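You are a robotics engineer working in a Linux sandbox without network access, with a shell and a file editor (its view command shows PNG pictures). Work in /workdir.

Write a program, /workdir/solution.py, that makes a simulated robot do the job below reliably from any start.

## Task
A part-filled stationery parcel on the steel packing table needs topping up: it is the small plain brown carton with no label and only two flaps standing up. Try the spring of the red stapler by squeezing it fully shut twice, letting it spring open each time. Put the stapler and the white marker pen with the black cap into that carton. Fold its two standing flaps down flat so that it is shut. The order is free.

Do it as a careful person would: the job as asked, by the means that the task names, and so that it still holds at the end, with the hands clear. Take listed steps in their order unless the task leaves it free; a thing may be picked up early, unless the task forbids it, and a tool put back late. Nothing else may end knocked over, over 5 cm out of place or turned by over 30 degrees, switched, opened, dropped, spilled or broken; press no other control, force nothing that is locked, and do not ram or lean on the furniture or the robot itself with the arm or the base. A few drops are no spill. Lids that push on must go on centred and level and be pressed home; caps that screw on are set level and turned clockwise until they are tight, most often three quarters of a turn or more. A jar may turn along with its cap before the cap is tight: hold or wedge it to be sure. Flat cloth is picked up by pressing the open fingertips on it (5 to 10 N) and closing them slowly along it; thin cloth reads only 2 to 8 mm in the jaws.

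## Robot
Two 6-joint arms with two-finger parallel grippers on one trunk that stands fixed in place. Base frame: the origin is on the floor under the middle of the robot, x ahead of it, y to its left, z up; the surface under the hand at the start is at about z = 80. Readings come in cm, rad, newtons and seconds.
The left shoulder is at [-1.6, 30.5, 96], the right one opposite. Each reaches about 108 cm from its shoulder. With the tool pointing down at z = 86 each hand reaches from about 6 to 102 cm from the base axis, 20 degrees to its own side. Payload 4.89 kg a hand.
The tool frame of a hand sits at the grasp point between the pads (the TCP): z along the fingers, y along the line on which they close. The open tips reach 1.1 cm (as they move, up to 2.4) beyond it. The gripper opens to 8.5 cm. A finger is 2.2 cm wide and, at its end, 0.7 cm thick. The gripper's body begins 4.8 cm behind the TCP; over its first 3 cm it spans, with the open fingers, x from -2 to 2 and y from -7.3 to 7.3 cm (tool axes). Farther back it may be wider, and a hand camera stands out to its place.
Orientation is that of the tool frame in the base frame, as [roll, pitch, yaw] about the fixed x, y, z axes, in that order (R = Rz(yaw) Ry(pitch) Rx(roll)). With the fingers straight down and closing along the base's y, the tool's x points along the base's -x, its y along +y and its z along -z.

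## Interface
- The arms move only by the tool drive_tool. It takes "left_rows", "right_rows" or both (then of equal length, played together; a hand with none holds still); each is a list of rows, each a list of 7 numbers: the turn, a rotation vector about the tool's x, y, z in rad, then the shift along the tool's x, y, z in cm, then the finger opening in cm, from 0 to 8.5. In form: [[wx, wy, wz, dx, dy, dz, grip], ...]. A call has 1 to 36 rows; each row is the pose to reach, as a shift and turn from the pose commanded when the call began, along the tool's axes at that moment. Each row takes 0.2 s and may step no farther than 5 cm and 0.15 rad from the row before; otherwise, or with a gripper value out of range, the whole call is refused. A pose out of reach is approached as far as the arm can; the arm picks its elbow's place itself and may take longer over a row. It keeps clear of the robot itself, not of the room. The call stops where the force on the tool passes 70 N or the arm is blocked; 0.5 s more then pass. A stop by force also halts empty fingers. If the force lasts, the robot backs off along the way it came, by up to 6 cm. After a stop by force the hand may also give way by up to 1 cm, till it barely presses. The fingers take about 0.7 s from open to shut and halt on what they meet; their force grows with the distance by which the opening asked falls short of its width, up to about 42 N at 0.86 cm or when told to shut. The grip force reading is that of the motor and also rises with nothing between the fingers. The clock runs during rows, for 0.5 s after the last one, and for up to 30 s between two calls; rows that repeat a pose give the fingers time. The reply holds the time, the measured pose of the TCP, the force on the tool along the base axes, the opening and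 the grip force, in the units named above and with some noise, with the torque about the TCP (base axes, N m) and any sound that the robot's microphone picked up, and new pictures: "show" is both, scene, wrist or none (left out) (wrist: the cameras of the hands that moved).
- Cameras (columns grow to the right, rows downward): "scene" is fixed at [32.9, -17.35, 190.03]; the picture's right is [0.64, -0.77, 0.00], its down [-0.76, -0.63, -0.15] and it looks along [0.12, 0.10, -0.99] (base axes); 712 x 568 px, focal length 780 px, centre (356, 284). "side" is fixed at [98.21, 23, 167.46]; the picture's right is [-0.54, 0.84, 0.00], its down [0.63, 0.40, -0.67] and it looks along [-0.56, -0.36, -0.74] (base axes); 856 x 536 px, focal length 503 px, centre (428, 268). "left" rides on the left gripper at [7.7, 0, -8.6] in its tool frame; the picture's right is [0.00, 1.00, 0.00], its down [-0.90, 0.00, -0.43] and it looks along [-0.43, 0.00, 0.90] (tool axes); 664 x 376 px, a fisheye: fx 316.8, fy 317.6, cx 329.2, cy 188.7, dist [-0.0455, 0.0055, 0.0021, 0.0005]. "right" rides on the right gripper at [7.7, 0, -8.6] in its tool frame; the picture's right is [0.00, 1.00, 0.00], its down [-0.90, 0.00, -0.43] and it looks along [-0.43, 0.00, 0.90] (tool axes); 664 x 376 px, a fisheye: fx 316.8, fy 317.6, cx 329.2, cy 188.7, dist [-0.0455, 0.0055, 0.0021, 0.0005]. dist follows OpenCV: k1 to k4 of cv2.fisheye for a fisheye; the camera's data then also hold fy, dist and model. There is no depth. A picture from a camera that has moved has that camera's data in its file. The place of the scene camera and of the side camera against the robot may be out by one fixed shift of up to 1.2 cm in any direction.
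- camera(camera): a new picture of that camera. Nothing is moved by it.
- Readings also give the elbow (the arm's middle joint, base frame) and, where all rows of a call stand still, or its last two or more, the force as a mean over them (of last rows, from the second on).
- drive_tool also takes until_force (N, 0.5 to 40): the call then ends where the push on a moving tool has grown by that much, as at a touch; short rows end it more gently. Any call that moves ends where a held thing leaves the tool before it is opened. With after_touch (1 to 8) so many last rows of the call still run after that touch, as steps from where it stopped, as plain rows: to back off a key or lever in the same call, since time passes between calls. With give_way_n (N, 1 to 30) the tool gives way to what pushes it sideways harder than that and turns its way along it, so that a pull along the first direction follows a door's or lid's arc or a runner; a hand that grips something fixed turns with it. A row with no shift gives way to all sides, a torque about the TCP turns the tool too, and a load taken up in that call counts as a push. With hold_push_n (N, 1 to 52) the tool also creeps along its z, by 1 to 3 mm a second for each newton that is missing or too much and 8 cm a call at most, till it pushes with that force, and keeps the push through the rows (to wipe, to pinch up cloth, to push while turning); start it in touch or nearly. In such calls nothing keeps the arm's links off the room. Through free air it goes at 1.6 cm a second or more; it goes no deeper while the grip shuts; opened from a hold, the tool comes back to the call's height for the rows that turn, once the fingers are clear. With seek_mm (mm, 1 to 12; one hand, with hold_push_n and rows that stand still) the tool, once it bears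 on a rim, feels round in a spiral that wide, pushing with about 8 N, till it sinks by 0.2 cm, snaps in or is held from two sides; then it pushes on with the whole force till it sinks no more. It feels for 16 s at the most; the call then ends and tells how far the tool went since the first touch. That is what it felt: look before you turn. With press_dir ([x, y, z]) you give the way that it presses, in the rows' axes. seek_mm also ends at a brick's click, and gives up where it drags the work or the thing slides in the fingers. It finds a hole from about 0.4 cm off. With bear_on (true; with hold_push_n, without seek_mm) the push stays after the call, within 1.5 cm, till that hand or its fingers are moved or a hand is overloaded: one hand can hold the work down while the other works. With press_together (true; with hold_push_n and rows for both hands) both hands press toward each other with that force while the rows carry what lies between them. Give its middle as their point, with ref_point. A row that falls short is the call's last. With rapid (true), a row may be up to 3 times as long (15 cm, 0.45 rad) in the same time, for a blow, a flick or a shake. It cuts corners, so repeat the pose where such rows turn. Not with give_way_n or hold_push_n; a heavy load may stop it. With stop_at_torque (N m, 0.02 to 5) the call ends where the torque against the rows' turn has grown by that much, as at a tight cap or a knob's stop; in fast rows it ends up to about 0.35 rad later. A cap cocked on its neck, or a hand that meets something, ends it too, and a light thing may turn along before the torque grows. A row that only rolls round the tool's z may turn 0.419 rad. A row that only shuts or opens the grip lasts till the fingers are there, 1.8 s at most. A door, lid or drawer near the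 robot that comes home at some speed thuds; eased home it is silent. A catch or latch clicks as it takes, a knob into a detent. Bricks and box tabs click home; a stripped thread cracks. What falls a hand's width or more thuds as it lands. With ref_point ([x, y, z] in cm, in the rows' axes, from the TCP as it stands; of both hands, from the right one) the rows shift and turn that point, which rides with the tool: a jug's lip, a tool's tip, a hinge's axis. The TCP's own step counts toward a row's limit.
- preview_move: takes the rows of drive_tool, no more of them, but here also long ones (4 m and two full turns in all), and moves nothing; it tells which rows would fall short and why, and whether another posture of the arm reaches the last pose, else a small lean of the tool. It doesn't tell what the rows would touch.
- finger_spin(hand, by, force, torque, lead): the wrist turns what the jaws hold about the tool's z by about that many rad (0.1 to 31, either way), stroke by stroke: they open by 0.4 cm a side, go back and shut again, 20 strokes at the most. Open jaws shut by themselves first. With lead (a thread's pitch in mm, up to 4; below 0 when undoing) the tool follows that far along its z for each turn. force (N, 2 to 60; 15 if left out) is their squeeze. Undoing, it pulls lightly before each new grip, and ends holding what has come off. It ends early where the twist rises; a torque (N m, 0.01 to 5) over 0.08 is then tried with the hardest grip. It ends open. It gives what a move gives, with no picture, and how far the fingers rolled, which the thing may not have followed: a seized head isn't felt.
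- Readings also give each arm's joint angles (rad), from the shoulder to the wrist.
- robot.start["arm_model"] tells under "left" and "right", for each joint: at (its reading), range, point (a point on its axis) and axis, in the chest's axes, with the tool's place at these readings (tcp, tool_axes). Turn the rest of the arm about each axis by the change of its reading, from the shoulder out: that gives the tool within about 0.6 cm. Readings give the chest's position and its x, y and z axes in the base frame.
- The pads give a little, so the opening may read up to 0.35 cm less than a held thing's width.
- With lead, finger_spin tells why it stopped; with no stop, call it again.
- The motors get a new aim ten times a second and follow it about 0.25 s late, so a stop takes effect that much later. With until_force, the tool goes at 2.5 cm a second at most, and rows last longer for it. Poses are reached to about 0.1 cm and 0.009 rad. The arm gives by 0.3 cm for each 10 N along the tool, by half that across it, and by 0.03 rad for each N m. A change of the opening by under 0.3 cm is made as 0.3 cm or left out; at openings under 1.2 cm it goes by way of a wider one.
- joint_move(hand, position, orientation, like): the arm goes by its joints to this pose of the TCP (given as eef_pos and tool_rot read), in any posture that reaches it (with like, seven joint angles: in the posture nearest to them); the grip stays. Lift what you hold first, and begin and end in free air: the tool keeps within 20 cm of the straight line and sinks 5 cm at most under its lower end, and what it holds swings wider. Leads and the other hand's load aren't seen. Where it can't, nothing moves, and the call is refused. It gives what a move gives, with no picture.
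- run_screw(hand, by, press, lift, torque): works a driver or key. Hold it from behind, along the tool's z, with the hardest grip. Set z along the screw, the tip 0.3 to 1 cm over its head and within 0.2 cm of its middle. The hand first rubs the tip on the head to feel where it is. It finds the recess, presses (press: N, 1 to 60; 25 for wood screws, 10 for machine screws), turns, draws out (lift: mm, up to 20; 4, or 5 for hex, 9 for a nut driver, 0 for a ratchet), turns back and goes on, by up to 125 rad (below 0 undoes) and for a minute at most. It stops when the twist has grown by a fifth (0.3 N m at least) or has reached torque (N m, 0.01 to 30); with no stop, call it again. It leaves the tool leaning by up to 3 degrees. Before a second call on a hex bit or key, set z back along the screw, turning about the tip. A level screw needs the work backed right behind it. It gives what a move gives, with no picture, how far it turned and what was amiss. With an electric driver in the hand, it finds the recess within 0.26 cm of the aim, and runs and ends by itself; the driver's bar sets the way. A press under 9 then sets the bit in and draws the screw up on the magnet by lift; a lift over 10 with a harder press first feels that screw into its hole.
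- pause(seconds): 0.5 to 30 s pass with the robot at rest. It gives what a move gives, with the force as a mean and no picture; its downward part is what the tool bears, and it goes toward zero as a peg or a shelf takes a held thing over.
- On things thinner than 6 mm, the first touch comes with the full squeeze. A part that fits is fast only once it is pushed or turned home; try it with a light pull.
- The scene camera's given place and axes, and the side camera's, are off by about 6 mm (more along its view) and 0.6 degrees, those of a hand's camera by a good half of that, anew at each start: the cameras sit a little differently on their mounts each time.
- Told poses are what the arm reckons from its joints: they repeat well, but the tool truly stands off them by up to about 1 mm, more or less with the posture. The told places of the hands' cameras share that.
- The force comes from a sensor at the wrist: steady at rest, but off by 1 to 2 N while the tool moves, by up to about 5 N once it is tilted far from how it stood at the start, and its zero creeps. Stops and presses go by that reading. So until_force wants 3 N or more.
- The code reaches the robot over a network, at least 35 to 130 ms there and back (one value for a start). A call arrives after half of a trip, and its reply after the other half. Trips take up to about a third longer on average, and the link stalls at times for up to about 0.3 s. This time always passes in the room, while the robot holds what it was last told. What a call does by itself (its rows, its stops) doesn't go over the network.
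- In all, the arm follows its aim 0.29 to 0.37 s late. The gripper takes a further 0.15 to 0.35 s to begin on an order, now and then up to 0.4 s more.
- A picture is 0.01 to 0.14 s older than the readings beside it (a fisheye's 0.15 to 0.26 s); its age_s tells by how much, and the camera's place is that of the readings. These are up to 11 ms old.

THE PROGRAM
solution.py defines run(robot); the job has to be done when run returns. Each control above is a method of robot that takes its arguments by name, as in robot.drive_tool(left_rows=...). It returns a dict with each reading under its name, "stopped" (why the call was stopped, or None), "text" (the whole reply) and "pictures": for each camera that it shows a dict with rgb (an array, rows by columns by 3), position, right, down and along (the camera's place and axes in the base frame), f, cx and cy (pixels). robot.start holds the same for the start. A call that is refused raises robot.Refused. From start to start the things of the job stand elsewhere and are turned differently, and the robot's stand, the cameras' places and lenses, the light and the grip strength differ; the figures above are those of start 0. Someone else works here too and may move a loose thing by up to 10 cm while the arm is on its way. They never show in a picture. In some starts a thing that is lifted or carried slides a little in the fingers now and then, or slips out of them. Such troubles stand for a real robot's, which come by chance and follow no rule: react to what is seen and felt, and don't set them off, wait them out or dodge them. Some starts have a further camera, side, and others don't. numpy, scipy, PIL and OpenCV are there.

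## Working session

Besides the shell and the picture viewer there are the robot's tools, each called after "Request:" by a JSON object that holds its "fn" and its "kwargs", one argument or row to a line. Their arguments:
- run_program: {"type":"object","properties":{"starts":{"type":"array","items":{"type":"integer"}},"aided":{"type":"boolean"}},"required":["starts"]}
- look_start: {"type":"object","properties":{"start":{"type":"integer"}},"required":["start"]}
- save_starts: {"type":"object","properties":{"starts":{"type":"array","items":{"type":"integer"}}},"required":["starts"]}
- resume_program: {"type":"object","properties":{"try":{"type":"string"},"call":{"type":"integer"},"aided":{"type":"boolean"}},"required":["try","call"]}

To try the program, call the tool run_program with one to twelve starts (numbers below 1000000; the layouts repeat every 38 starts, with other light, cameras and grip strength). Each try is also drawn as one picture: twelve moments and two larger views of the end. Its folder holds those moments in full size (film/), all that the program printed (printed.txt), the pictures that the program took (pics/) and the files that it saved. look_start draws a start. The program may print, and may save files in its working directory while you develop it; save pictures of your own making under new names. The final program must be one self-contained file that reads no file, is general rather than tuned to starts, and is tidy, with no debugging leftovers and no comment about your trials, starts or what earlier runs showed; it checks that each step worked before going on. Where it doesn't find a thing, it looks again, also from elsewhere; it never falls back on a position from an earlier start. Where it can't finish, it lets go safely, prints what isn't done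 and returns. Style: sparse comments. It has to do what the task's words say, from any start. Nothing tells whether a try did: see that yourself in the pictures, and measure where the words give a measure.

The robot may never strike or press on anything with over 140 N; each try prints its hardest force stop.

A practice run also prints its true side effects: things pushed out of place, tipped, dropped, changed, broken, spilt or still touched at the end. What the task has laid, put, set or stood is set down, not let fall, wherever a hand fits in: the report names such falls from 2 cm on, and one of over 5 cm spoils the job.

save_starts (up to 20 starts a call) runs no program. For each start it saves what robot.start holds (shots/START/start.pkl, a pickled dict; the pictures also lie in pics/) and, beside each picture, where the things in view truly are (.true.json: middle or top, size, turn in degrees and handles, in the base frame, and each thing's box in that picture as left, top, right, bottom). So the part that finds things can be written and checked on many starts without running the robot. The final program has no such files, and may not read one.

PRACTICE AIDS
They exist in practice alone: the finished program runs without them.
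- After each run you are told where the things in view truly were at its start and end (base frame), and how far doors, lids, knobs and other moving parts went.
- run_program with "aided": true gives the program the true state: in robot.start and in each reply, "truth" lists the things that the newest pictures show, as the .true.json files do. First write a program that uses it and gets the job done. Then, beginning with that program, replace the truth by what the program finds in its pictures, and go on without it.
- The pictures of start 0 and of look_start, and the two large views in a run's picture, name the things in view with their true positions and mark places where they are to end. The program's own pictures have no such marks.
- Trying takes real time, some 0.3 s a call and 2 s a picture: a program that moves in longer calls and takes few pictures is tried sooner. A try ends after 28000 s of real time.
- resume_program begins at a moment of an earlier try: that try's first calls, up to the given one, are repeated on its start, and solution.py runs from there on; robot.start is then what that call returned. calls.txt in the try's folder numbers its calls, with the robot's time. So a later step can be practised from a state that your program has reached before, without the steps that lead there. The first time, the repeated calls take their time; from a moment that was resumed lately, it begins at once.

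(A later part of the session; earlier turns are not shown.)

```bash
cd /workdir && ls && ls dev && cat dev/mk.sh && wc -l dev/p*.py && cat dev/p1_geom.py dev/p2_things.py
```

```text
dev
mont.py
pics
runs
shots
solution.py
start0
tab.py
v
a1.py
b1.py
b2.py
base.py
cam.py
draw.py
e1.py
e2.py
e3.py
ed.py
geo.py
lib.py
logs.py
mk.sh
mock.py
opt1.py
p1_geom.py
p2_things.py
p3_vision.py
p4_robot.py
p5_job.py
scen.sh
trace.py
v1.py
v10.py
v11.py
v2.py
v3.py
v4.py
v5.py
v6.py
v7.py
v8.py
v9.py
cd /workdir/dev; cat p1_geom.py p2_things.py p3_vision.py p4_robot.py p5_job.py $1 > ../solution.py; python3 -c "import ast;ast.parse(open('/workdir/solution.py').read())"; wc -l ../solution.py
  158 dev/p1_geom.py
   69 dev/p2_things.py
  345 dev/p3_vision.py
  289 dev/p4_robot.py
  315 dev/p5_job.py
 1176 total
"""Try the stapler's spring, pack the stapler and the marker into the small carton, fold it shut.

Lengths are in cm and angles in rad, in the robot's base frame. A pose is a pair (position, rotation matrix).
"""
import cv2
import numpy as np
from scipy import ndimage
from scipy.spatial.transform import Rotation, Slerp

HANDS = ("left", "right")
TABLE = 80.0
UP = np.array([0.0, 0.0, 1.0])
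FLIP = np.diag([1.0, -1.0, -1.0])
OPEN = 8.5
RNG = np.random.default_rng(0)


class Stuck(Exception):
    """The job cannot go on."""


# ---------------------------------------------------------------- geometry

def second(pair):
    return pair[1]


def norm(v):
    return np.sqrt(dot(v, v))


def dot(a, b):
    return np.einsum("...i,...i->...", a, b)


def unit(v):
    v = np.asarray(v, float)
    return v / (norm(v)[..., None] + 1e-9)


def vec(x, y, z):
    return np.stack(np.broadcast_arrays(x, y, z), -1).astype(float)


def turn(axis, angle):
    angle = np.asarray(angle, float)
    return Rotation.from_euler(axis, angle.reshape(-1, 1)).as_matrix().reshape(angle.shape + (3, 3))


def compose(a, b):
    return a[0] + np.einsum("...ij,...j->...i", a[1], b[0]), a[1] @ b[1]


def invert(a):
    back = np.swapaxes(a[1], -1, -2)
    return -np.einsum("...ij,...j->...i", back, a[0]), back


def carry(pose, points):
    return pose[0][..., None, :] + points @ np.swapaxes(pose[1], -1, -2)


def angle_between(a, b):
    return float(Rotation.from_matrix(a.T @ b).magnitude())


def chain(a, b, count, radius):
    """Spheres (x, y, z, radius) in a row from a to b."""
    return np.column_stack([np.linspace(a, b, count), np.full(count, radius)])


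def segment_distance(points, a, b):
    t = np.clip((points - a) @ (b - a) / ((b - a) @ (b - a)), 0, 1)
    return norm(points - a - t[..., None] * (b - a))


def search(score, low, high, first=600, rounds=8):
    """Maximise a vectorised score over a box by sampling ever closer to the best points."""
    low, high = np.array(low, float), np.array(high, float)
    tried = RNG.uniform(low, high, (first, len(low)))
    value = score(tried)
    for spread in np.geomspace(0.1, 0.004, rounds):
        best = np.argsort(-value)[:16]
        a, b, c = tried[best][RNG.integers(len(best), size=(3, 160))]
        new = a + RNG.uniform(0, 0.8, (160, 1)) ** 2 * (b - c) + RNG.normal(size=a.shape) * spread * (high - low)
        new = np.clip(new, low, high)
        tried, value = np.vstack([tried[best], new]), np.r_[value[best], score(new)]
    return tried[value.argmax()], float(value.max())


# ---------------------------------------------------------------- the robot's shape

def tip_reach(gap):
    return 2.4 - 1.3 * (gap / OPEN) ** 2.5


def hand_spheres(gap):
    tip, parts = tip_reach(gap), [chain((0, 0, -12.5), (0, 0, -27.5), 7, 4.0)]
    for y in (-1, 1):
        for x in (-1, 1):
            parts.append(chain((.5 * x, y * (gap / 2 + .55), tip - .6), (.5 * x, y * (gap / 2 + .8), tip - 3.6), 3, .65))
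            parts.append(chain((x, y * (gap / 2 + 2.3), tip - 5), (1.1 * x, y * (5.5 + .14 * gap), 2 * tip - 11), 4, .95))
        parts.append([[0, 2.2 * y, -7, 2.2]])
        parts.append([[x, .7 * y, z, .85] for x, z in ((9.4, -10.1), (8.8, -8.8), (7.8, -10.7), (-4.9, -8.8), (-4.9, -11.1))])
    return np.vstack(parts)


class Arm:
    """Closed-form posture of one arm, elbow up, for any number of tool poses."""
    UPPER, FORE, OFFSET, WRIST_1, WRIST_2, TOOL = 42.5, 39.2, 13.4, 12.7, 10.0, 24.2
    ROLL_LIMIT = 2.95

    def __init__(self, start, hand):
        self.base = np.array(start["arm_model"][hand]["point"][0]) + start["chest position"]
        self.side = 1 if hand == "left" else -1

    def wrist(self, position, along):
        centre = position - self.TOOL * along
        x, y = centre[..., 0] - self.base[0], centre[..., 1] - self.base[1]
        bearing = np.arctan2(y, x) + self.side * np.arcsin(np.clip(self.OFFSET / np.hypot(x, y), 0, 1))
        out = vec(np.cos(bearing), np.sin(bearing), 0)
        across = np.cross(UP, out)
        return centre, out, across, unit(np.cross(along, across))

    def roll(self, pose):
        along, x = pose[1][..., 2], pose[1][..., 0]
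        link = self.wrist(pose[0], along)[3]
        return np.arctan2(dot(np.cross(x, link), along), -dot(link, x))

    def rotation(self, position, along, roll):
        link = self.wrist(position, along)[3]
        x = -link * np.cos(roll)[..., None] - np.cross(along, link) * np.sin(roll)[..., None]
        return np.stack(np.broadcast_arrays(x, np.cross(along, x), along), -1)

    def links(self, pose):
        """The links as (from, to, radius), and how much reach and joint range is to spare."""
        along = pose[1][..., 2]
        centre, out, across, link = self.wrist(pose[0], along)
        middle = centre - self.WRIST_2 * link
        first = middle + self.WRIST_1 * self.side * across
        x, y = dot(first - self.base, out), first[..., 2] - self.base[2]
        span = np.hypot(x, y)
        lift = np.arctan2(y, x) + np.arccos(np.clip((self.UPPER ** 2 + span ** 2 - self.FORE ** 2) / (2 * self.UPPER * span), -1, 1))
        upper = self.UPPER * (np.cos(lift)[..., None] * out + np.sin(lift)[..., None] * UP)
        elbow, shoulder = self.base + upper, self.base - self.OFFSET * self.side * across
        spare = np.min([self.UPPER + self.FORE - 0.8 - span, span - 16, x - 6, 20 * (0.9 - np.abs(dot(along, across))),
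                        20 * (self.ROLL_LIMIT - np.abs(self.roll(pose)))], 0)
        return [(centre, middle - 3 * link, 4.4), (middle, first + 3 * self.side * across, 4.4),
                (first, elbow, 6.0), (shoulder + upper, shoulder, 6.0)], spare

    def spheres(self, pose, tool):
        links, spare = self.links(pose)
        points, radii = [carry(pose, tool[:, :3])], [tool[:, 3]]
        for (a, b, radius), count in zip(links, (5, 6, 10, 6)):
            points.append(np.linspace(a, b, count, axis=-2))
            radii.append(np.full(count, radius))
        return np.concatenate(points, -2), np.concatenate(radii), spare


# ---------------------------------------------------------------- the things

class Carton:
    """Its x runs from one standing flap to the other; the two side flaps hang inside."""
    HALF, RIM, HINGE, FLAP, HANG = 9.75, 20.15, 19.9, 9.7, np.radians(168)
    ROLL_OUTER, ROLL_INNER, ROLL_TOP = 5.35, 3.8, 5.6
    name, faint = "carton", 0.6

    def __init__(self, x, y, yaw, flaps=(0.0, 0.0), roll=(0.0, 0.0)):
        self.yaw, self.flaps, self.roll = yaw, np.array(flaps, float), np.array(roll, float)
        self.pose = (vec(x, y, TABLE), turn("z", yaw))

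    def local(self, points):
        return (points - self.pose[0]) @ self.pose[1]

    def holds(self, point):
        x, y, z = self.local(point)
        return max(abs(x), abs(y)) < self.HALF and z < self.RIM

    def distance(self, points):
        x, y, z = np.moveaxis(self.local(points).astype(np.float32), -1, 0)

        def panel(inward, sideways, rise, angle):
            c, s = np.cos(angle), np.sin(angle)
            along, off = inward * s + rise * c, inward * c - rise * s
            beyond = np.maximum(np.abs(along - self.FLAP / 2) - self.FLAP / 2, 0)
            return np.sqrt(off ** 2 + beyond ** 2 + np.maximum(sideways - self.HALF, 0) ** 2) - 0.22

        ax, ay = np.abs(x), np.abs(y)
        walls = np.hypot(np.maximum(ax, ay) - self.HALF + 0.3, np.maximum(z - self.RIM + 0.3, 0)) - 0.3
        standing = panel(self.HALF - 0.15 - ax, ay, z - self.HINGE, np.where(x < 0, *self.flaps.astype(np.float32)))
        return np.minimum(np.minimum(walls, standing), panel(self.HALF - 0.25 - ay, ax, z - self.RIM, float(self.HANG)))


class Pen:
    """Its x runs along the axis toward the cap, from the middle."""
    name = "marker"
    spheres = chain((-5.9, 0, 0), (5.9, 0, 0), 6, 0.9)
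    capsule = (vec(-5.9, 0, 0), vec(5.9, 0, 0), 0.9)
    rest, widths, opening = 0.9, (1.1, 2.3), 4.4
    grips, tilt, lane, lean = 3.0, 0.22, (2.5, 3.1), 0.4
    faint, clear, packed = 0.42, 0.54, 0.33

    @staticmethod
    def grasp(at, pitch, tilt, flip):
        rotation = turn("y", pitch) @ turn("z", np.pi * flip) @ FLIP
        depth = (0.7 - 1.1 * np.abs(np.sin(pitch)) - 1.7 * np.abs(tilt)) / np.cos(pitch)
        return vec(at, 0, 0) + rotation[..., 2] * (depth - 2.4)[..., None], rotation


class Stapler:
    """Its x runs toward the nose, from the middle of the base's underside."""
    name = "stapler"
    spheres = np.vstack([chain((-5.7, 0, 1.8), (5.7, 0, 1.8), 6, 1.9), chain((-5.5, 0, 2.8), (5.2, 0, 4.1), 3, 1.7)])
    capsule = (vec(-5.5, 0, 2.2), vec(5.2, 0, 3.0), 2.7)
    cover = np.array([(x, side * y, z) for side in (-1, 1) for x, y, z in (
        (-7.2, .85, 3.1), (-6.95, 1.3, 3.8), (-6.65, 1.65, 3.0), (-5.85, 1.7, 4.0), (-2, 1.1, 4.95), (0, 1.5, 2.9),
        (.15, 1.8, 5.1), (2.5, 1.0, 5.65), (5, 1.2, 3.7), (6.1, 1.55, 5.3), (5.85, .9, 5.9), (6.5, 1.2, 4.35), (6.85, .75, 5.35))])
    rest, widths, opening = 0.0, (2.7, 4.2), 6.2
    grips, tilt, lane, lean = 2.0, 0.0, (0.0, 2.2), 0.0
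    faint, clear, packed = 0.45, 0.62, 0.25
    PRESS_AT, TOUCHED, SHUT = 4.2, 7.8, 7.2

    @staticmethod
    def grasp(at, pitch, tilt, flip):
        rotation = turn("y", pitch) @ turn("z", np.pi * flip) @ FLIP
        return vec(at, 0, 4.3 + 0.12 * at) - 0.5 * rotation[..., 2], rotation
```

```bash
cd /workdir && cat dev/p3_vision.py
```

```text
# ---------------------------------------------------------------- seeing

class View:
    """A picture with its camera. Colours are kept as logarithms, and as NaN where the robot's spheres hide them."""

    def __init__(self, picture, centres, radii):
        self.position = np.array(picture["position"], float)
        self.axes = np.array([picture[key] for key in ("right", "down", "along")], float)
        self.focal = np.array([picture["f"], picture.get("fy", picture["f"])])
        self.centre = np.array([picture["cx"], picture["cy"]])
        self.fisheye = picture.get("dist")
        red, green, blue = np.log(cv2.GaussianBlur(picture["rgb"].astype(np.float32), (0, 0), 0.8) + 12).transpose(2, 0, 1)
        self.light, self.red = (red + green + blue) / 3, red + blue - 2 * green
        self.brown = red - blue - np.percentile(red - blue, 15)
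        hidden = np.zeros(red.shape, np.uint8)
        hidden[[0, -1]] = hidden[:, [0, -1]] = 1
        for pixel, distance, radius in zip(self.project(centres), norm(centres - self.position), radii):
            if distance > radius + 2 and norm(pixel) < 2000:
                size = self.focal[0] * (1.1 * radius / distance + 0.02)
                cv2.circle(hidden, (int(pixel[0]), int(pixel[1])), int(size), 1, -1)
        self.hidden = hidden > 0
        self.light[self.hidden] = self.brown[self.hidden] = np.nan

    def project(self, points):
        local = (points - self.position) @ self.axes.T
        flat, depth = local[..., :2], local[..., 2]
        if self.fisheye is None:
            return self.centre + self.focal * flat / np.maximum(depth, 0.1)[..., None]
        radius = norm(flat) + 1e-9
        angle = np.arctan2(radius, depth)
        bent = angle * np.polyval([*self.fisheye[::-1], 1], np.minimum(angle, 1.5) ** 2)
        return self.centre + self.focal * flat * (np.where(angle < 1.02, bent, 9) / radius)[..., None]

    def rays(self, pixels):
        flat = (pixels - self.centre) / self.focal
        if self.fisheye is not None:
            angles = np.linspace(0, 1.5, 100)
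            angle = np.interp(norm(flat), angles * np.polyval([*self.fisheye[::-1], 1], angles ** 2), angles)
            flat = unit(flat) * np.tan(angle)[..., None]
        return unit(vec(flat[..., 0], flat[..., 1], 1) @ self.axes)

    def look(self, image, points):
        return sample(image, self.project(points))


def sample(image, pixels):
    """The image's values at these pixels; NaN outside it."""
    flat = pixels.reshape(-1, 2).astype(np.float32)
    grid = np.resize(flat, (len(flat) // 1000 + 1, 1000, 2))
    values = cv2.remap(image, grid, None, cv2.INTER_LINEAR, borderValue=float("nan"))
    return values.ravel()[:len(flat)].reshape(pixels.shape[:-1])


def squash(contrast, half):
    return np.nan_to_num(contrast / (np.abs(contrast) + half))


def lying(x, height):
    """Level poses from rows of (x, y, yaw)."""
    return vec(x[..., 0], x[..., 1], height), turn("z", x[..., 2])


def row_of(pose):
    return np.array([*pose[0][:2], np.arctan2(pose[1][1, 0], pose[1][0, 0])])


def peaks(candidates, values, apart, count):
    """The best candidates that lie apart from each other."""
    found = []
    while len(found) < count and len(values):
        found.append(candidates[values.argmax()])
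        far = norm(candidates[:, :2] - found[-1][:2]) > apart
        candidates, values = candidates[far], values[far]
    return found


def work_area(step):
    return np.mgrid[18:95:step, -75:80:step].reshape(2, -1).T


def with_yaws(places, yaws):
    return np.column_stack([np.repeat(places, len(yaws), 0), np.tile(yaws, len(places))])


def in_parts(score, x):
    return np.concatenate([score(x[i:i + 3000]) for i in range(0, len(x), 3000)] or [[]])


def flap_edges(sign, angles):
    """The three free edges of a standing flap at these angles: (angle, edge, end, xyz)."""
    hinge, half = vec(sign * Carton.HALF, 0, Carton.HINGE), vec(0, Carton.HALF - 0.3, 0)
    tip = hinge + Carton.FLAP * vec(-sign * np.sin(angles), 0, np.cos(angles))
    corners = np.stack(np.broadcast_arrays(hinge - half, tip - half, tip + half, hinge + half), -2)
    return np.stack([corners[..., :3, :], corners[..., 1:, :]], -2)


def outline(view, pose, edges, middle, reach, count):
    """How well cardboard ends at the edges, which lie round the middle, and how long they look: (pose, edge)."""
    points = np.linspace(edges[..., 0, :], edges[..., 1, :], 2 * count + 1, axis=-2)[..., 1::2, :]
    points = carry(pose, points.reshape(points.shape[:-3] + (-1, 3)))
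    pixels = view.project(points).reshape(len(points), -1, count, 2)
    tangent = np.gradient(pixels, axis=2)
    normal = unit(tangent[..., ::-1] * [1, -1])
    normal *= reach * np.sign(dot(normal, pixels - view.project(carry(pose, middle))[:, None]))[..., None]
    brown, light = sample(view.brown, pixels - normal), sample(view.light, pixels - normal)
    value = (squash(np.maximum(brown - sample(view.brown, pixels + normal), 0), 0.25)
             + 0.3 * squash(np.abs(light - sample(view.light, pixels + normal)), 0.2)
             - np.nan_to_num(np.clip(1 - 5 * brown, 0, 1)))
    return value.mean(-1), norm(tangent).sum(-1)


def spot_cartons(view):
    """Places (x, y, yaw) where a small carton with two flaps up and a tape roll in it may stand, with their scores."""
    corners = Carton.HALF * np.array([(-1, -1, 0), (1, -1, 0), (1, 1, 0), (-1, 1, 0)])
    rim = corners + Carton.RIM * UP
    edges = np.vstack([flap_edges(-1, 0.05), flap_edges(1, 0.05), np.stack([corners, np.roll(corners, 1, 0)], 1),
                       np.stack([corners, rim], 1), rim.reshape(2, 2, 3)])
    scale = view.focal[0] / (view.position[2] - TABLE - Carton.RIM)

    def score(x, reach, count):
        value, length = outline(view, lying(x, TABLE), edges, Carton.RIM * UP[None], reach * scale, count)
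        return (value * length).sum(-1) / scale / 100

    places = work_area(2.0)
    places = places[view.look(view.brown, vec(*places.T, TABLE + Carton.RIM)) > 0.25]
    rows, span = with_yaws(places, np.arange(-np.pi / 2, np.pi / 2, 0.16)), np.array([2.5, 2.5, 0.15])
    fits = [search(lambda x: score(x, 0.6, 8), row - span, row + span, 300, 4)
            for row in peaks(rows, in_parts(lambda x: score(x, 1.5, 3), rows), 12, 4)]
    return [(x, value + fit_roll(view, x[:2])[1]) for x, value in fits]


def fit_carton(view, guess, span, swing):
    """The place (x, y, yaw) of the open carton below a hand's camera, and how clearly it shows across and along."""
    half, x = Carton.HALF, np.array(guess, float)

    def lines(image, way, offset, height):
        """The image along two lines that lie so far to each side of the middle: (yaw, shift, side, sample)."""
        points = vec(shifts[:, None, None] + [[-offset], [offset]], np.linspace(-length, length, 13), height)
        points = points[..., [1, 0, 2]] if way else points
        values = view.look(image, carry((vec(x[0], x[1], TABLE), turn("z", yaws)), points.reshape(-1, 3)))
        return values.reshape(len(yaws), *points.shape[:-1])

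    def step(image, way, offset, height, soft):
        return squash(lines(image, way, offset - 0.3, height) - lines(image, way, offset + 0.3, height), soft).mean(-1)

    for span, swing, pitch, length in ((span, swing, 0.15, 5), (min(span, 2.5), 0.06, 0.07, 7)):
        shifts, yaws = np.arange(-span, span, pitch), x[2] + np.arange(-swing, swing, pitch / 6)
        sides = [lines(view.light, 0, half - 0.25 + aside, Carton.HINGE) for aside in (-0.3, 0.3)]
        crease = squash(lines(view.light, 0, half - 0.25, Carton.HINGE) - np.maximum(*sides), 0.05).mean(-1)
        along = (crease + 0.5 * np.abs(step(view.light, 0, half - 0.35, 0.6, 0.08))).mean(-1)
        across = (step(view.brown, 1, half - 0.25, Carton.RIM, 0.3) - 0.6 * step(view.light, 1, half - 2.25, 10.7, 0.1)).mean(-1)
        best = (0.4 * along.max(1) + across.max(1)).argmax()
        x[:2] += turn("z", yaws[best])[:2, :2] @ shifts[[along[best].argmax(), across[best].argmax()]]
        x[2] = yaws[best]
    return x, across[best].max(), along[best].max()


def fit_flaps(sights, low, high):
    """The angles of the two standing flaps, from pairs of a view and the carton's place in it."""
    angles = np.arange(low, high, 0.01)

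    def score(sign):
        edges = flap_edges(sign, angles)
        return sum(outline(view, lying(x, TABLE), edges, edges.mean((1, 2))[:, None], 2.5, 12)[0] @ [1, 2, 1] for view, x in sights)

    return [angles[score(sign).argmax()] for sign in (-1, 1)]


def fit_roll(view, guess):
    """The middle of the tape roll's pale ring, and how clearly it shows."""
    around = turn("z", np.linspace(0, 2 * np.pi, 24, endpoint=False))[..., 0]
    radii = np.array([Carton.ROLL_INNER - 0.4, Carton.ROLL_INNER + 0.4, Carton.ROLL_OUTER - 0.4, Carton.ROLL_OUTER + 0.4])
    image = cv2.GaussianBlur(view.light, (0, 0), 1.2)

    def score(x):
        centres = vec(x[:, 0], x[:, 1], TABLE + Carton.ROLL_TOP)
        light = view.look(image, centres[:, None] + radii[:, None, None, None] * around)
        return squash(light[[1, 2]] - light[[0, 3]], 0.15).mean((0, 2))

    return search(score, guess - 4.5, guess + 4.5)


def pen_score(view, pose, reach):
    """How well a dark cap, a white barrel and a dark plug show at these poses; at most 1."""
    axis = pose[1][..., 0]
    side = unit(np.cross(view.position - pose[0], axis))
    frame = pose[0], np.stack([axis, side, np.cross(axis, side)], -1)
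    inner, outer = 0.85 - reach, 1.05 + reach

    def look(points, image=view.light):
        return view.look(image, carry(frame, np.array(points)))

    def step(bright, dark):
        return squash(look(bright) - look(dark), 0.3).mean(-1)

    cap, barrel = (2.7, 4.2, 5.7), [(s, t, 0.7) for s, t in ((-4.8, 0), (-3.7, 0.3), (-0.8, -0.3), (0.5, 0))]
    signs = np.array([
        step([(1.7 - reach, t, 0.7) for t in (-0.4, 0.4)], [(1.7 + reach, t, 0.7) for t in (-0.4, 0.4)]),
        step([(-5.95 + reach, t, 0.7) for t in (-0.3, 0.3)], [(-6.35, t, 0.7) for t in (-0.3, 0.3)]),
        step([(-7.1 - reach, 0, 0.2), (-6.35, outer, 0.2), (-6.35, -outer, 0.2)], [(-6.35, t, 0.6) for t in (0, inner, -inner)]),
        step([(7.0 + reach, 0, 0.2)], [(6.65 - reach, 0, 0.5)]),
        *[step([(s, k * outer, 0) for s in cap], [(s, k * inner, 0.3) for s in cap]) for k in (-1, 1)],
        squash(look(barrel).min(-1) - look([(s, 0.4, 0.7) for s in cap]).mean(-1), 0.3)])
    flaws = np.clip(look(barrel + [(4.2, 0, 0.8)], view.brown).mean(-1) - 0.3, 0, 1) + 0.2 * look(barrel).std(-1)
    return 0.6 * signs.mean(0) + 0.4 * np.sort(signs, 0)[:3].mean(0) - np.nan_to_num(flaws)


def spot_pens(view):
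    """Places (x, y, yaw) where the marker may lie, with their scores."""
    caps, height = work_area(0.5), TABLE + Pen.rest
    around = 2 * turn("z", np.arange(8) * np.pi / 4)[..., 0]
    centres = vec(*caps.T, height)
    darker = view.look(view.light, centres[:, None] + around) - view.look(view.light, centres)[:, None]
    rows = with_yaws(caps[(darker > 0.15).sum(1) >= 4], np.arange(-np.pi, np.pi, 0.075))
    rows[:, :2] -= 4.2 * turn("z", rows[:, 2])[:, :2, 0]
    span = np.array([0.8, 0.8, 0.1])
    return [search(lambda x: pen_score(view, lying(x, height), 0.4), row - span, row + span, 200, 5)
            for row in peaks(rows, in_parts(lambda x: pen_score(view, lying(x, height), 0.7), rows), 5, 3)]


def packed_pen(view, carton):
    """The marker's place in the carton, where it is less brown than card and tape roll, and how clearly it shows."""
    ring = vec(*carton.roll, Carton.ROLL_TOP) + 4.6 * turn("z", np.arange(0, 6.2, 0.3))[..., 0]
    palest = np.median(np.nan_to_num(view.look(view.brown, carry(carton.pose, ring)), nan=9))
    along, height = np.linspace(-5.4, 5.8, 8), TABLE + Carton.ROLL_TOP + Pen.rest

    def score(x):
        pose = lying(x, height)
        left, middle, right = (view.look(view.brown, carry(pose, vec(along, side, 0.3))) for side in (-1.4, 0, 1.4))
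        light = view.look(view.light, carry(pose, vec(along, 0, 0.3)))
        barrel = squash(np.minimum(np.minimum(left, right), palest) - middle, 0.15)[:, :5].mean(-1)
        cap = squash(light[:, :5].mean(-1, keepdims=True) - light, 0.4) + squash(left + right - 2 * middle, 0.3)
        return 0.7 * barrel + 0.15 * cap[:, 5:].mean(-1)

    middle = carton.pose[0][:2]
    x, value = search(score, [*middle - 8.5, -np.pi], [*middle + 8.5, np.pi], 20000)
    return lying(x, height), value


class Patch:
    """A red patch of a picture, by how far its outline reaches in each direction as seen from the camera."""

    def __init__(self, view, contour):
        rays = view.rays(contour)
        self.eye, self.middle = view.position, unit(rays.min(0) + rays.max(0))
        first = unit(np.cross(self.middle, view.axes[0]))
        ways = turn("z", np.linspace(0, 2 * np.pi, 32, endpoint=False))[:, :2, 0] @ [first, np.cross(self.middle, first)]
        reach = rays @ ways.T / (rays @ self.middle)[:, None]
        outermost = contour[reach.argmax(0)]
        self.ways, self.reach = ways, reach.max(0) + 0.5 / view.focal[0]
        self.whole = np.isfinite(sample(view.light, outermost + 0.5) + sample(view.light, outermost - 1.5))

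    def score(self, pose):
        """How well the stapler's cover at these poses fills the outline; at most 1."""
        points = carry(pose, Stapler.cover) - self.eye
        depth = np.maximum(points @ self.middle, 1)
        distance = depth.mean(-1, keepdims=True)
        error = ((points @ self.ways.T / depth[..., None]).max(-2) - self.reach) * distance / (0.22 + distance / 400)
        match = 1 / (1 + error ** 2) - 0.02 * np.clip(-error, 0, 20)
        return np.where(self.whole | (error < 0), match, np.maximum(match, 0.4)).mean(-1)

    def place(self, height):
        return (self.eye + self.middle * (height - self.eye[2]) / min(self.middle[2], -0.05))[:2]


def red_patches(view):
    mask = cv2.morphologyEx((view.red > 0.22).astype(np.uint8), cv2.MORPH_OPEN, np.ones((3, 3)))
    contours = cv2.findContours(mask, cv2.RETR_EXTERNAL, cv2.CHAIN_APPROX_NONE)[0]
    return [Patch(view, c[:, 0].astype(float)) for c in sorted(contours, key=cv2.contourArea)[-8:] if cv2.contourArea(c) > 150]


def spot_staplers(view, height=TABLE):
    """Places (x, y, yaw) where the stapler may stand, with their scores."""
    found = []
    for patch in red_patches(view):
        middle = patch.place(height + 4.3)
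        found.append(search(lambda x: patch.score(lying(x, height)), [*middle - 2.5, -np.pi], [*middle + 2.5, np.pi], 1000))
    return found


def packed_stapler(view, carton):
    height = TABLE + Carton.ROLL_TOP
    found = [(lying(x, height), value) for x, value in spot_staplers(view, height)]
    return max([item for item in found if carton.holds(item[0][0])], key=second, default=(None, 0))


def spot(view, thing):
    """The places where a thing may be, the likeliest first."""
    found = {Carton: spot_cartons, Pen: spot_pens, Stapler: spot_staplers}[thing](view)
    return [x for x, value in sorted(found, key=second, reverse=True) if value > thing.faint]


def refit(view, thing, guess):
    """The best place (x, y, yaw) of a thing on the table close to the guess, and its score."""
    patches, span = red_patches(view), np.array([2.0, 2.0, 0.2])

    def score(x):
        if thing is Pen:
            return pen_score(view, lying(x, TABLE + Pen.rest), 0.4)
        return np.max([np.zeros(len(x))] + [patch.score(lying(x, TABLE)) for patch in patches], 0)

    return search(score, guess - span, guess + span, 2000)


def packed(view, thing, carton):
    return (packed_pen if thing is Pen else packed_stapler)(view, carton)


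def lid_opening(view, carton):
    """The width over which the carton's top does not show as even, bright card."""
    x, y = np.mgrid[-8:8.1:0.25, -7:7.1]
    points = carry(carton.pose, vec(x, y, Carton.RIM))
    light = np.nan_to_num(view.look(view.light, points))
    uneven = (np.abs(light - np.percentile(light, 75)) > 0.3) | (light == 0) | (view.look(view.red, points) > 0.22)
    return 0.25 * np.sum(uneven.mean(1) > 0.4)


class Clutter:
    """The room that other cardboard may take: upright columns that no camera has seen through."""
    STEP, CORNER, TALLEST = 2.5, vec(15, -100, TABLE + 1.5), TABLE + 42

    def __init__(self):
        self.grid = self.CORNER + self.STEP * np.moveaxis(np.indices((42, 80, 24)), 0, -1)
        self.free, self.card = np.zeros((2, *self.grid.shape[:3]), bool)
        self.field = np.full(self.free.shape, 99.0)

    def add(self, view):
        card = ((view.brown > 0.3) & (view.red < 0.1)).astype(np.float32)
        near = cv2.dilate(card, np.ones((2 * int(0.018 * view.focal[0]) + 1,) * 2))
        near[view.hidden] = np.nan
        self.card |= view.look(card, self.grid) > 0.5
        self.free |= view.look(near, self.grid) < 0.5

    def update(self, carton):
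        height = (np.logical_and.accumulate(~self.free, -1) & self.card).sum(-1, keepdims=True) * self.STEP
        solid = (self.grid[..., 2] < np.minimum(TABLE + 1.3 * height, self.TALLEST)) & (self.grid[..., 0] > 22)
        if carton:
            solid &= np.abs(carton.local(self.grid)[..., :2]).max(-1) > Carton.HALF + 7
        if solid.any():
            self.field = self.STEP * (ndimage.distance_transform_edt(~solid) - ndimage.distance_transform_edt(solid))

    def distance(self, points):
        cells = np.moveaxis((points - self.CORNER) / self.STEP, -1, 0)
        return ndimage.map_coordinates(self.field, cells, order=1, mode="nearest") - self.STEP / 2
```

```bash
cd /workdir && cat dev/p4_robot.py
```

```text
# ---------------------------------------------------------------- moving

def other_hand(hand):
    return HANDS[hand == "left"]


def raised(pose, heights):
    """The poses at each of these heights above them."""
    position = pose[0][..., None, :] + np.array(heights)[:, None] * UP
    return position, np.broadcast_to(pose[1][..., None, :, :], position.shape + (3,))


class Mover:
    """Moves the arms along paths that keep clear of what is known about the room."""

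    def __init__(self, robot):
        self.robot, self.now = robot, robot.start
        self.arms = {hand: Arm(robot.start, hand) for hand in HANDS}
        self.grip = dict.fromkeys(HANDS, OPEN)
        self.held = dict.fromkeys(HANDS)
        self.places, self.carton, self.clutter = {}, None, Clutter()

    def pose(self, hand):
        return np.array(self.now[hand + "_eef_pos"]), Rotation.from_euler("xyz", self.now[hand + "_tool_rot"]).as_matrix()

    def gap(self, hand):
        return self.now[hand + "_finger_gap"]

    def push(self, hand):
        """The upward force on the resting hand."""
        self.now = self.robot.pause(seconds=0.6)
        return self.now[hand + "_contact_force"][2]

    def tool(self, hand):
        """Spheres of a hand together with what it holds, in the tool frame."""
        if not self.held[hand]:
            return hand_spheres(max(self.gap(hand), self.grip[hand]))
        thing, grasp = self.held[hand]
        load = np.column_stack([carry(invert(grasp), thing.spheres[:, :3]), thing.spheres[:, 3]])
        return np.vstack([hand_spheres(self.gap(hand)), load])

    def distance(self, points, skip=None, other=None):
        """Distance to the carton, to the things but skip, and to the other arm if that is named."""
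        capsules = [(*carry(place, np.array(thing.capsule[:2])), thing.capsule[2])
                    for thing, place in self.places.items() if thing is not skip]
        if other:
            position, rotation = self.pose(other)
            capsules += self.arms[other].links((position, rotation))[0]
            capsules.append((position - 5 * rotation[:, 2], position - 22 * rotation[:, 2], 9.0))
        distance = self.carton.distance(points) if self.carton else np.full(points.shape[:-1], 99.0)
        for a, b, radius in capsules:
            distance = np.minimum(distance, segment_distance(points, a, b) - radius)
        return distance

    def clearance(self, hand, pose, tool, skip=None, other=None):
        """Least room left to known things or the arm's limits, and least room left to the clutter."""
        points, radii, spare = self.arms[hand].spheres(pose, tool)
        known = (self.distance(points, skip, other) - radii).min(-1)
        return np.minimum(known, spare), (self.clutter.distance(points) - radii).min(-1)

    def follow(self, hand, positions, rotations, step=3.5, hold=0, **options):
        """Drive through the poses; True unless the robot stopped on the way."""
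        here = self.pose(hand)
        positions = np.vstack([here[0], positions])
        rotations = Rotation.from_matrix(np.vstack([here[1][None], rotations]))
        turns = (rotations[:-1].inv() * rotations[1:]).magnitude()
        length = np.r_[0, np.cumsum(np.maximum(norm(np.diff(positions, axis=0)) / step, turns / 0.12) + 1e-6)]
        count = int(np.ceil(length[-1]))
        pace = np.r_[0.5, np.ones(count - 1), 0.5] if count > 2 else np.ones(count)
        marks = np.minimum(np.cumsum(np.r_[pace, np.zeros(hold)]) / pace.sum(), 1) * length[-1]
        positions = np.column_stack([np.interp(marks, length, p) for p in positions.T])
        rotations = Slerp(length, rotations)(marks).as_matrix()
        for part in np.array_split(np.arange(len(marks)), np.ceil(len(marks) / 25)):
            shifts, turns = compose(invert(self.pose(hand)), (positions[part], rotations[part]))
            rows = np.column_stack([Rotation.from_matrix(turns).as_rotvec(), shifts, np.full(len(part), self.grip[hand])])
            self.now = self.robot.drive_tool(**{hand + "_rows": rows.tolist()}, **options)
            position, rotation = self.pose(hand)
            if self.now["stopped"] or norm(position - positions[part[-1]]) + 8 * angle_between(rotation, rotations[part[-1]]) > 1.0:
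                return False
        return True

    def straight(self, hand, position, rotation=None, **options):
        rotation = self.pose(hand)[1] if rotation is None else rotation
        return self.follow(hand, position[None], rotation[None], **options)

    def rise(self, hand, height):
        """Straight up until the hand is at least so high over the table."""
        position = self.pose(hand)[0]
        missing = TABLE + height - position[2]
        return missing < 0.3 or self.straight(hand, position + missing * UP, step=1.5, hold=1)

    def fingers(self, hand, gap):
        self.grip[hand] = float(np.clip(gap, 0, OPEN))
        self.now = self.robot.drive_tool(**{hand + "_rows": [[0, 0, 0, 0, 0, 0, self.grip[hand]]] * 6})

    def route(self, hand, goal):
        """A smooth path to the goal, and whether it is free."""
        arm, start, tool = self.arms[hand], self.pose(hand), self.tool(hand)
        rolls = arm.roll(start), arm.roll(goal)

        def path(x, count):
            t = np.linspace(0, 1, count)[:, None]
            bend = 3 * t * (1 - t) * ((1 - t) * x[:, None, :3] + t * x[:, None, 3:6])
            positions = start[0] + t * (goal[0] - start[0]) + bend
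            share = np.clip((t - 0.5 * x[:, None, 6:7]) / (1 - 0.5 * x[:, None, 6:7] - 0.5 * x[:, None, 7:]), 0, 1)
            along = unit(start[1][:, 2] + share * (goal[1][:, 2] - start[1][:, 2]))
            return positions, arm.rotation(positions, along, rolls[0] + share[..., 0] * (rolls[1] - rolls[0]))

        def room(x, count):
            poses = path(x, count)
            known, clutter = self.clearance(hand, poses, tool, other=other_hand(hand))
            floor = (carry(poses, tool[:, :3])[..., 2] - tool[:, 3]).min(-1) - TABLE
            return np.minimum(known, floor), clutter

        def score(x):
            known, clutter = room(x, 18)
            near = np.maximum(4 - known, 0) ** 2 + 30 * np.maximum(1 - known, 0) + 0.3 * np.maximum(4 - clutter, 0) ** 2
            return -near.mean(-1) - 0.01 * (norm(x[:, :3]) + norm(x[:, 3:6]))

        best, span = np.zeros((1, 8)), 12 + 0.4 * norm(goal[0] - start[0])
        for effort in (300, 1200):
            if score(best)[0] < -0.05:
                best = search(score, [-span, -span, -0.3 * span] * 2 + [0, 0], [span] * 6 + [0.8, 0.8], effort, 4)[0][None]
            known = room(best, 60)[0][0]
            free = known.min() > min(0, known[0] - 0.3, max(known[-1], -0.5) - 0.3)
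            if free:
                break
        positions, rotations = path(best, 60)
        return positions[0, 1:], rotations[0, 1:], free

    def travel(self, hand, goal):
        positions, rotations, free = self.route(hand, goal)
        return free and self.follow(hand, positions, rotations, step=2.5 if self.held[hand] else 3.5, hold=2)

    def park(self, hand):
        arm = self.arms[hand]
        position = vec(arm.base[0] + 28, arm.base[1] + 18 * arm.side, TABLE + 47)
        if norm(self.pose(hand)[0] - position) > 2:
            self.grip[hand] = OPEN
            self.travel(hand, (position, arm.rotation(position, -UP, 0.0)))

    def engage(self, hand):
        """Make the room free for this hand."""
        self.park(other_hand(hand))
        self.grip[hand] = OPEN


# ---------------------------------------------------------------- finding

class Finder(Mover):
    """Finds the carton and the things, roughly from afar and then closely with a hand's camera."""

    def __init__(self, robot):
        super().__init__(robot)
        self.fixed = [camera for camera in ("scene", "side") if camera in robot.start["pictures"]]
        self.errors = {camera: np.zeros(3) for camera in (*HANDS, *self.fixed)}
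        self.overview = []
        for camera, picture in robot.start["pictures"].items():
            self.take_in(camera, picture)

    def take_in(self, camera, picture):
        centres, radii, _ = zip(*(self.arms[hand].spheres(self.pose(hand), self.tool(hand)) for hand in HANDS))
        view = View(picture, np.vstack(centres), np.concatenate(radii))
        view.position += self.errors[camera] @ view.axes
        if camera != "side" and norm(view.position[2:] - TABLE) > 25:
            self.clutter.add(view)
            self.clutter.update(self.carton)
        return view

    def view(self, camera):
        return self.take_in(camera, self.robot.camera(camera=camera)["pictures"][camera])

    def viewpoints(self):
        """Views of the table: the last ones from afar, new ones, then the hands' from several stations."""
        yield from self.overview
        for hand in HANDS:
            self.park(hand)
        self.overview = [self.view(camera) for camera in self.fixed]
        yield from self.overview
        for hand, x, y in (("left", 45, 25), ("right", 45, -25), ("left", 36, -5), ("left", 40, 52), ("right", 40, -52)):
            self.engage(hand)
            position = vec(x, y, TABLE + 45)
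            if self.travel(hand, (position, self.arms[hand].rotation(position, -UP, 0.0))):
                yield self.view(hand)

    def look_twice(self, place, height=44, aside=1):
        """The nearer hand, and its views of a place from two opposite sides."""
        middle = vec(place[0], place[1], TABLE + height)
        hand = min(HANDS, key=lambda hand: norm(middle - self.arms[hand].base))
        arm, views = self.arms[hand], []
        self.engage(hand)
        outward, upward = np.mgrid[-24:20, 0:51 - height:2].reshape(2, -1, 1)
        centres = middle + outward * unit((middle - arm.base) * [1, 1, 0]) + upward * UP
        poses, value = [], -0.1 * (np.abs(outward) + upward)[:, 0]
        for roll in sorted((-1.57, 1.57), key=lambda roll: abs(roll - arm.roll(self.pose(hand)))):
            rotations = arm.rotation(centres, -UP, roll)
            poses.append((centres + aside * rotations[..., 0], rotations))
            known, clutter = self.clearance(hand, poses[-1], hand_spheres(OPEN))
            value += np.minimum(known, 2) + 0.3 * np.minimum(clutter, 3)
        for positions, rotations in poses:
            if self.travel(hand, (positions[value.argmax()], rotations[value.argmax()])):
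                views.append(self.view(hand))
        return hand, views

    def merge(self, hand, views, rows):
        """The mean of two opposite views' fits if they agree; what they differ by is the camera's error."""
        shift, swing = rows[1][:2] - rows[0][:2], np.arctan(np.tan(rows[1][2] - rows[0][2]))
        if norm(shift) > 3 or abs(swing) > 0.15:
            return None
        if norm(shift) < 2.4:
            self.errors[hand] += views[0].axes @ vec(*shift / 2, 0)
        return rows[0] + np.r_[shift, swing] / 2

    def confirm_carton(self, guess):
        hand, views = self.look_twice(guess)
        fits = [fit_carton(view, guess, 7, np.pi / 2) for view in views]
        if len(fits) < 2 or min(fit[1] for fit in fits) < 0.55:
            return False
        rolls = [fit_roll(view, fit[0][:2]) for view, fit in zip(views, fits)]
        row = max(map(second, rolls)) > 0.4 and self.merge(hand, views, [fit[0] for fit in fits])
        if row is None or row is False:
            return False
        rows = [np.r_[fit[0][:2], row[2]] for fit in fits]
        flaps = fit_flaps(list(zip(views, rows)), -0.27, 0.7)
        roll = np.mean([roll[0] - fit[:2] for roll, fit in zip(rolls, rows)], 0) @ turn("z", row[2])[:2, :2]
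        self.carton = Carton(*row, flaps, roll)
        self.clutter.update(self.carton)
        return True

    def confirm(self, thing, guess):
        if thing is Carton:
            return self.confirm_carton(guess)
        hand, views = self.look_twice(guess, 36, 5)
        if len(views) < 2:
            return False
        for first in [x for x in spot(views[1], thing) if norm(x[:2] - guess[:2]) < 16 and self.on_table(x)][:2]:
            options = [[refit(view, thing, first + [0, 0, way]) for view in views] for way in (0, np.pi)]
            fits = max(options, key=lambda fits: sum(map(second, fits)))
            row = self.merge(hand, views, [x for x, _ in fits]) if np.mean([value for _, value in fits]) > thing.clear else None
            if row is not None:
                self.places[thing] = lying(row, TABLE + thing.rest)
                return True
        return False

    def on_table(self, row):
        return not self.carton.holds(vec(row[0], row[1], TABLE))

    def find(self, thing):
        for view in self.viewpoints():
            guesses = [x for x in spot(view, thing) if thing is Carton or self.on_table(x)]
            if any(self.confirm(thing, guess) for guess in guesses[:2]):
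                return True
        return False

    def find_inside(self, thing):
        fits = [packed(view, thing, self.carton) for view in self.look_twice(self.carton.pose[0])[1]]
        if not fits or min(map(second, fits)) < thing.packed:
            return False
        self.places[thing] = max(fits, key=second)[0]
        return True

    def still_there(self, hand, thing):
        """Look at a thing from close by and correct its place; False if it has moved."""
        view, guess = self.view(hand), row_of(self.places.pop(thing))
        row, value = refit(view, thing, guess)
        if value > thing.clear - 0.04 and norm(row[:2] - guess[:2]) < 1.4 and abs(row[2] - guess[2]) < 0.12:
            self.places[thing] = lying(row, TABLE + thing.rest)
            return True
        for row in spot(view, thing)[:1]:
            if refit(view, thing, row)[1] > thing.clear and self.on_table(row):
                self.places[thing] = lying(row, TABLE + thing.rest)
        self.overview = []
        return False

    def carton_still_there(self, view):
        """Compare the carton's place with a close view and correct it; False if it has moved."""
        guess = row_of(self.carton.pose)
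        row, across, along = fit_carton(view, guess, 11, 0.5)
        if across < 0.4 or along < 0.2 or (norm(row[:2] - guess[:2]) < 1.3 and abs(row[2] - guess[2]) < 0.08):
            return True
        self.move_carton(Carton(*row, self.carton.flaps, self.carton.roll))
        return False

    def move_carton(self, carton):
        for thing, place in self.places.items():
            if self.carton.holds(place[0]):
                self.places[thing] = compose(compose(carton.pose, invert(self.carton.pose)), place)
        self.carton = carton
```

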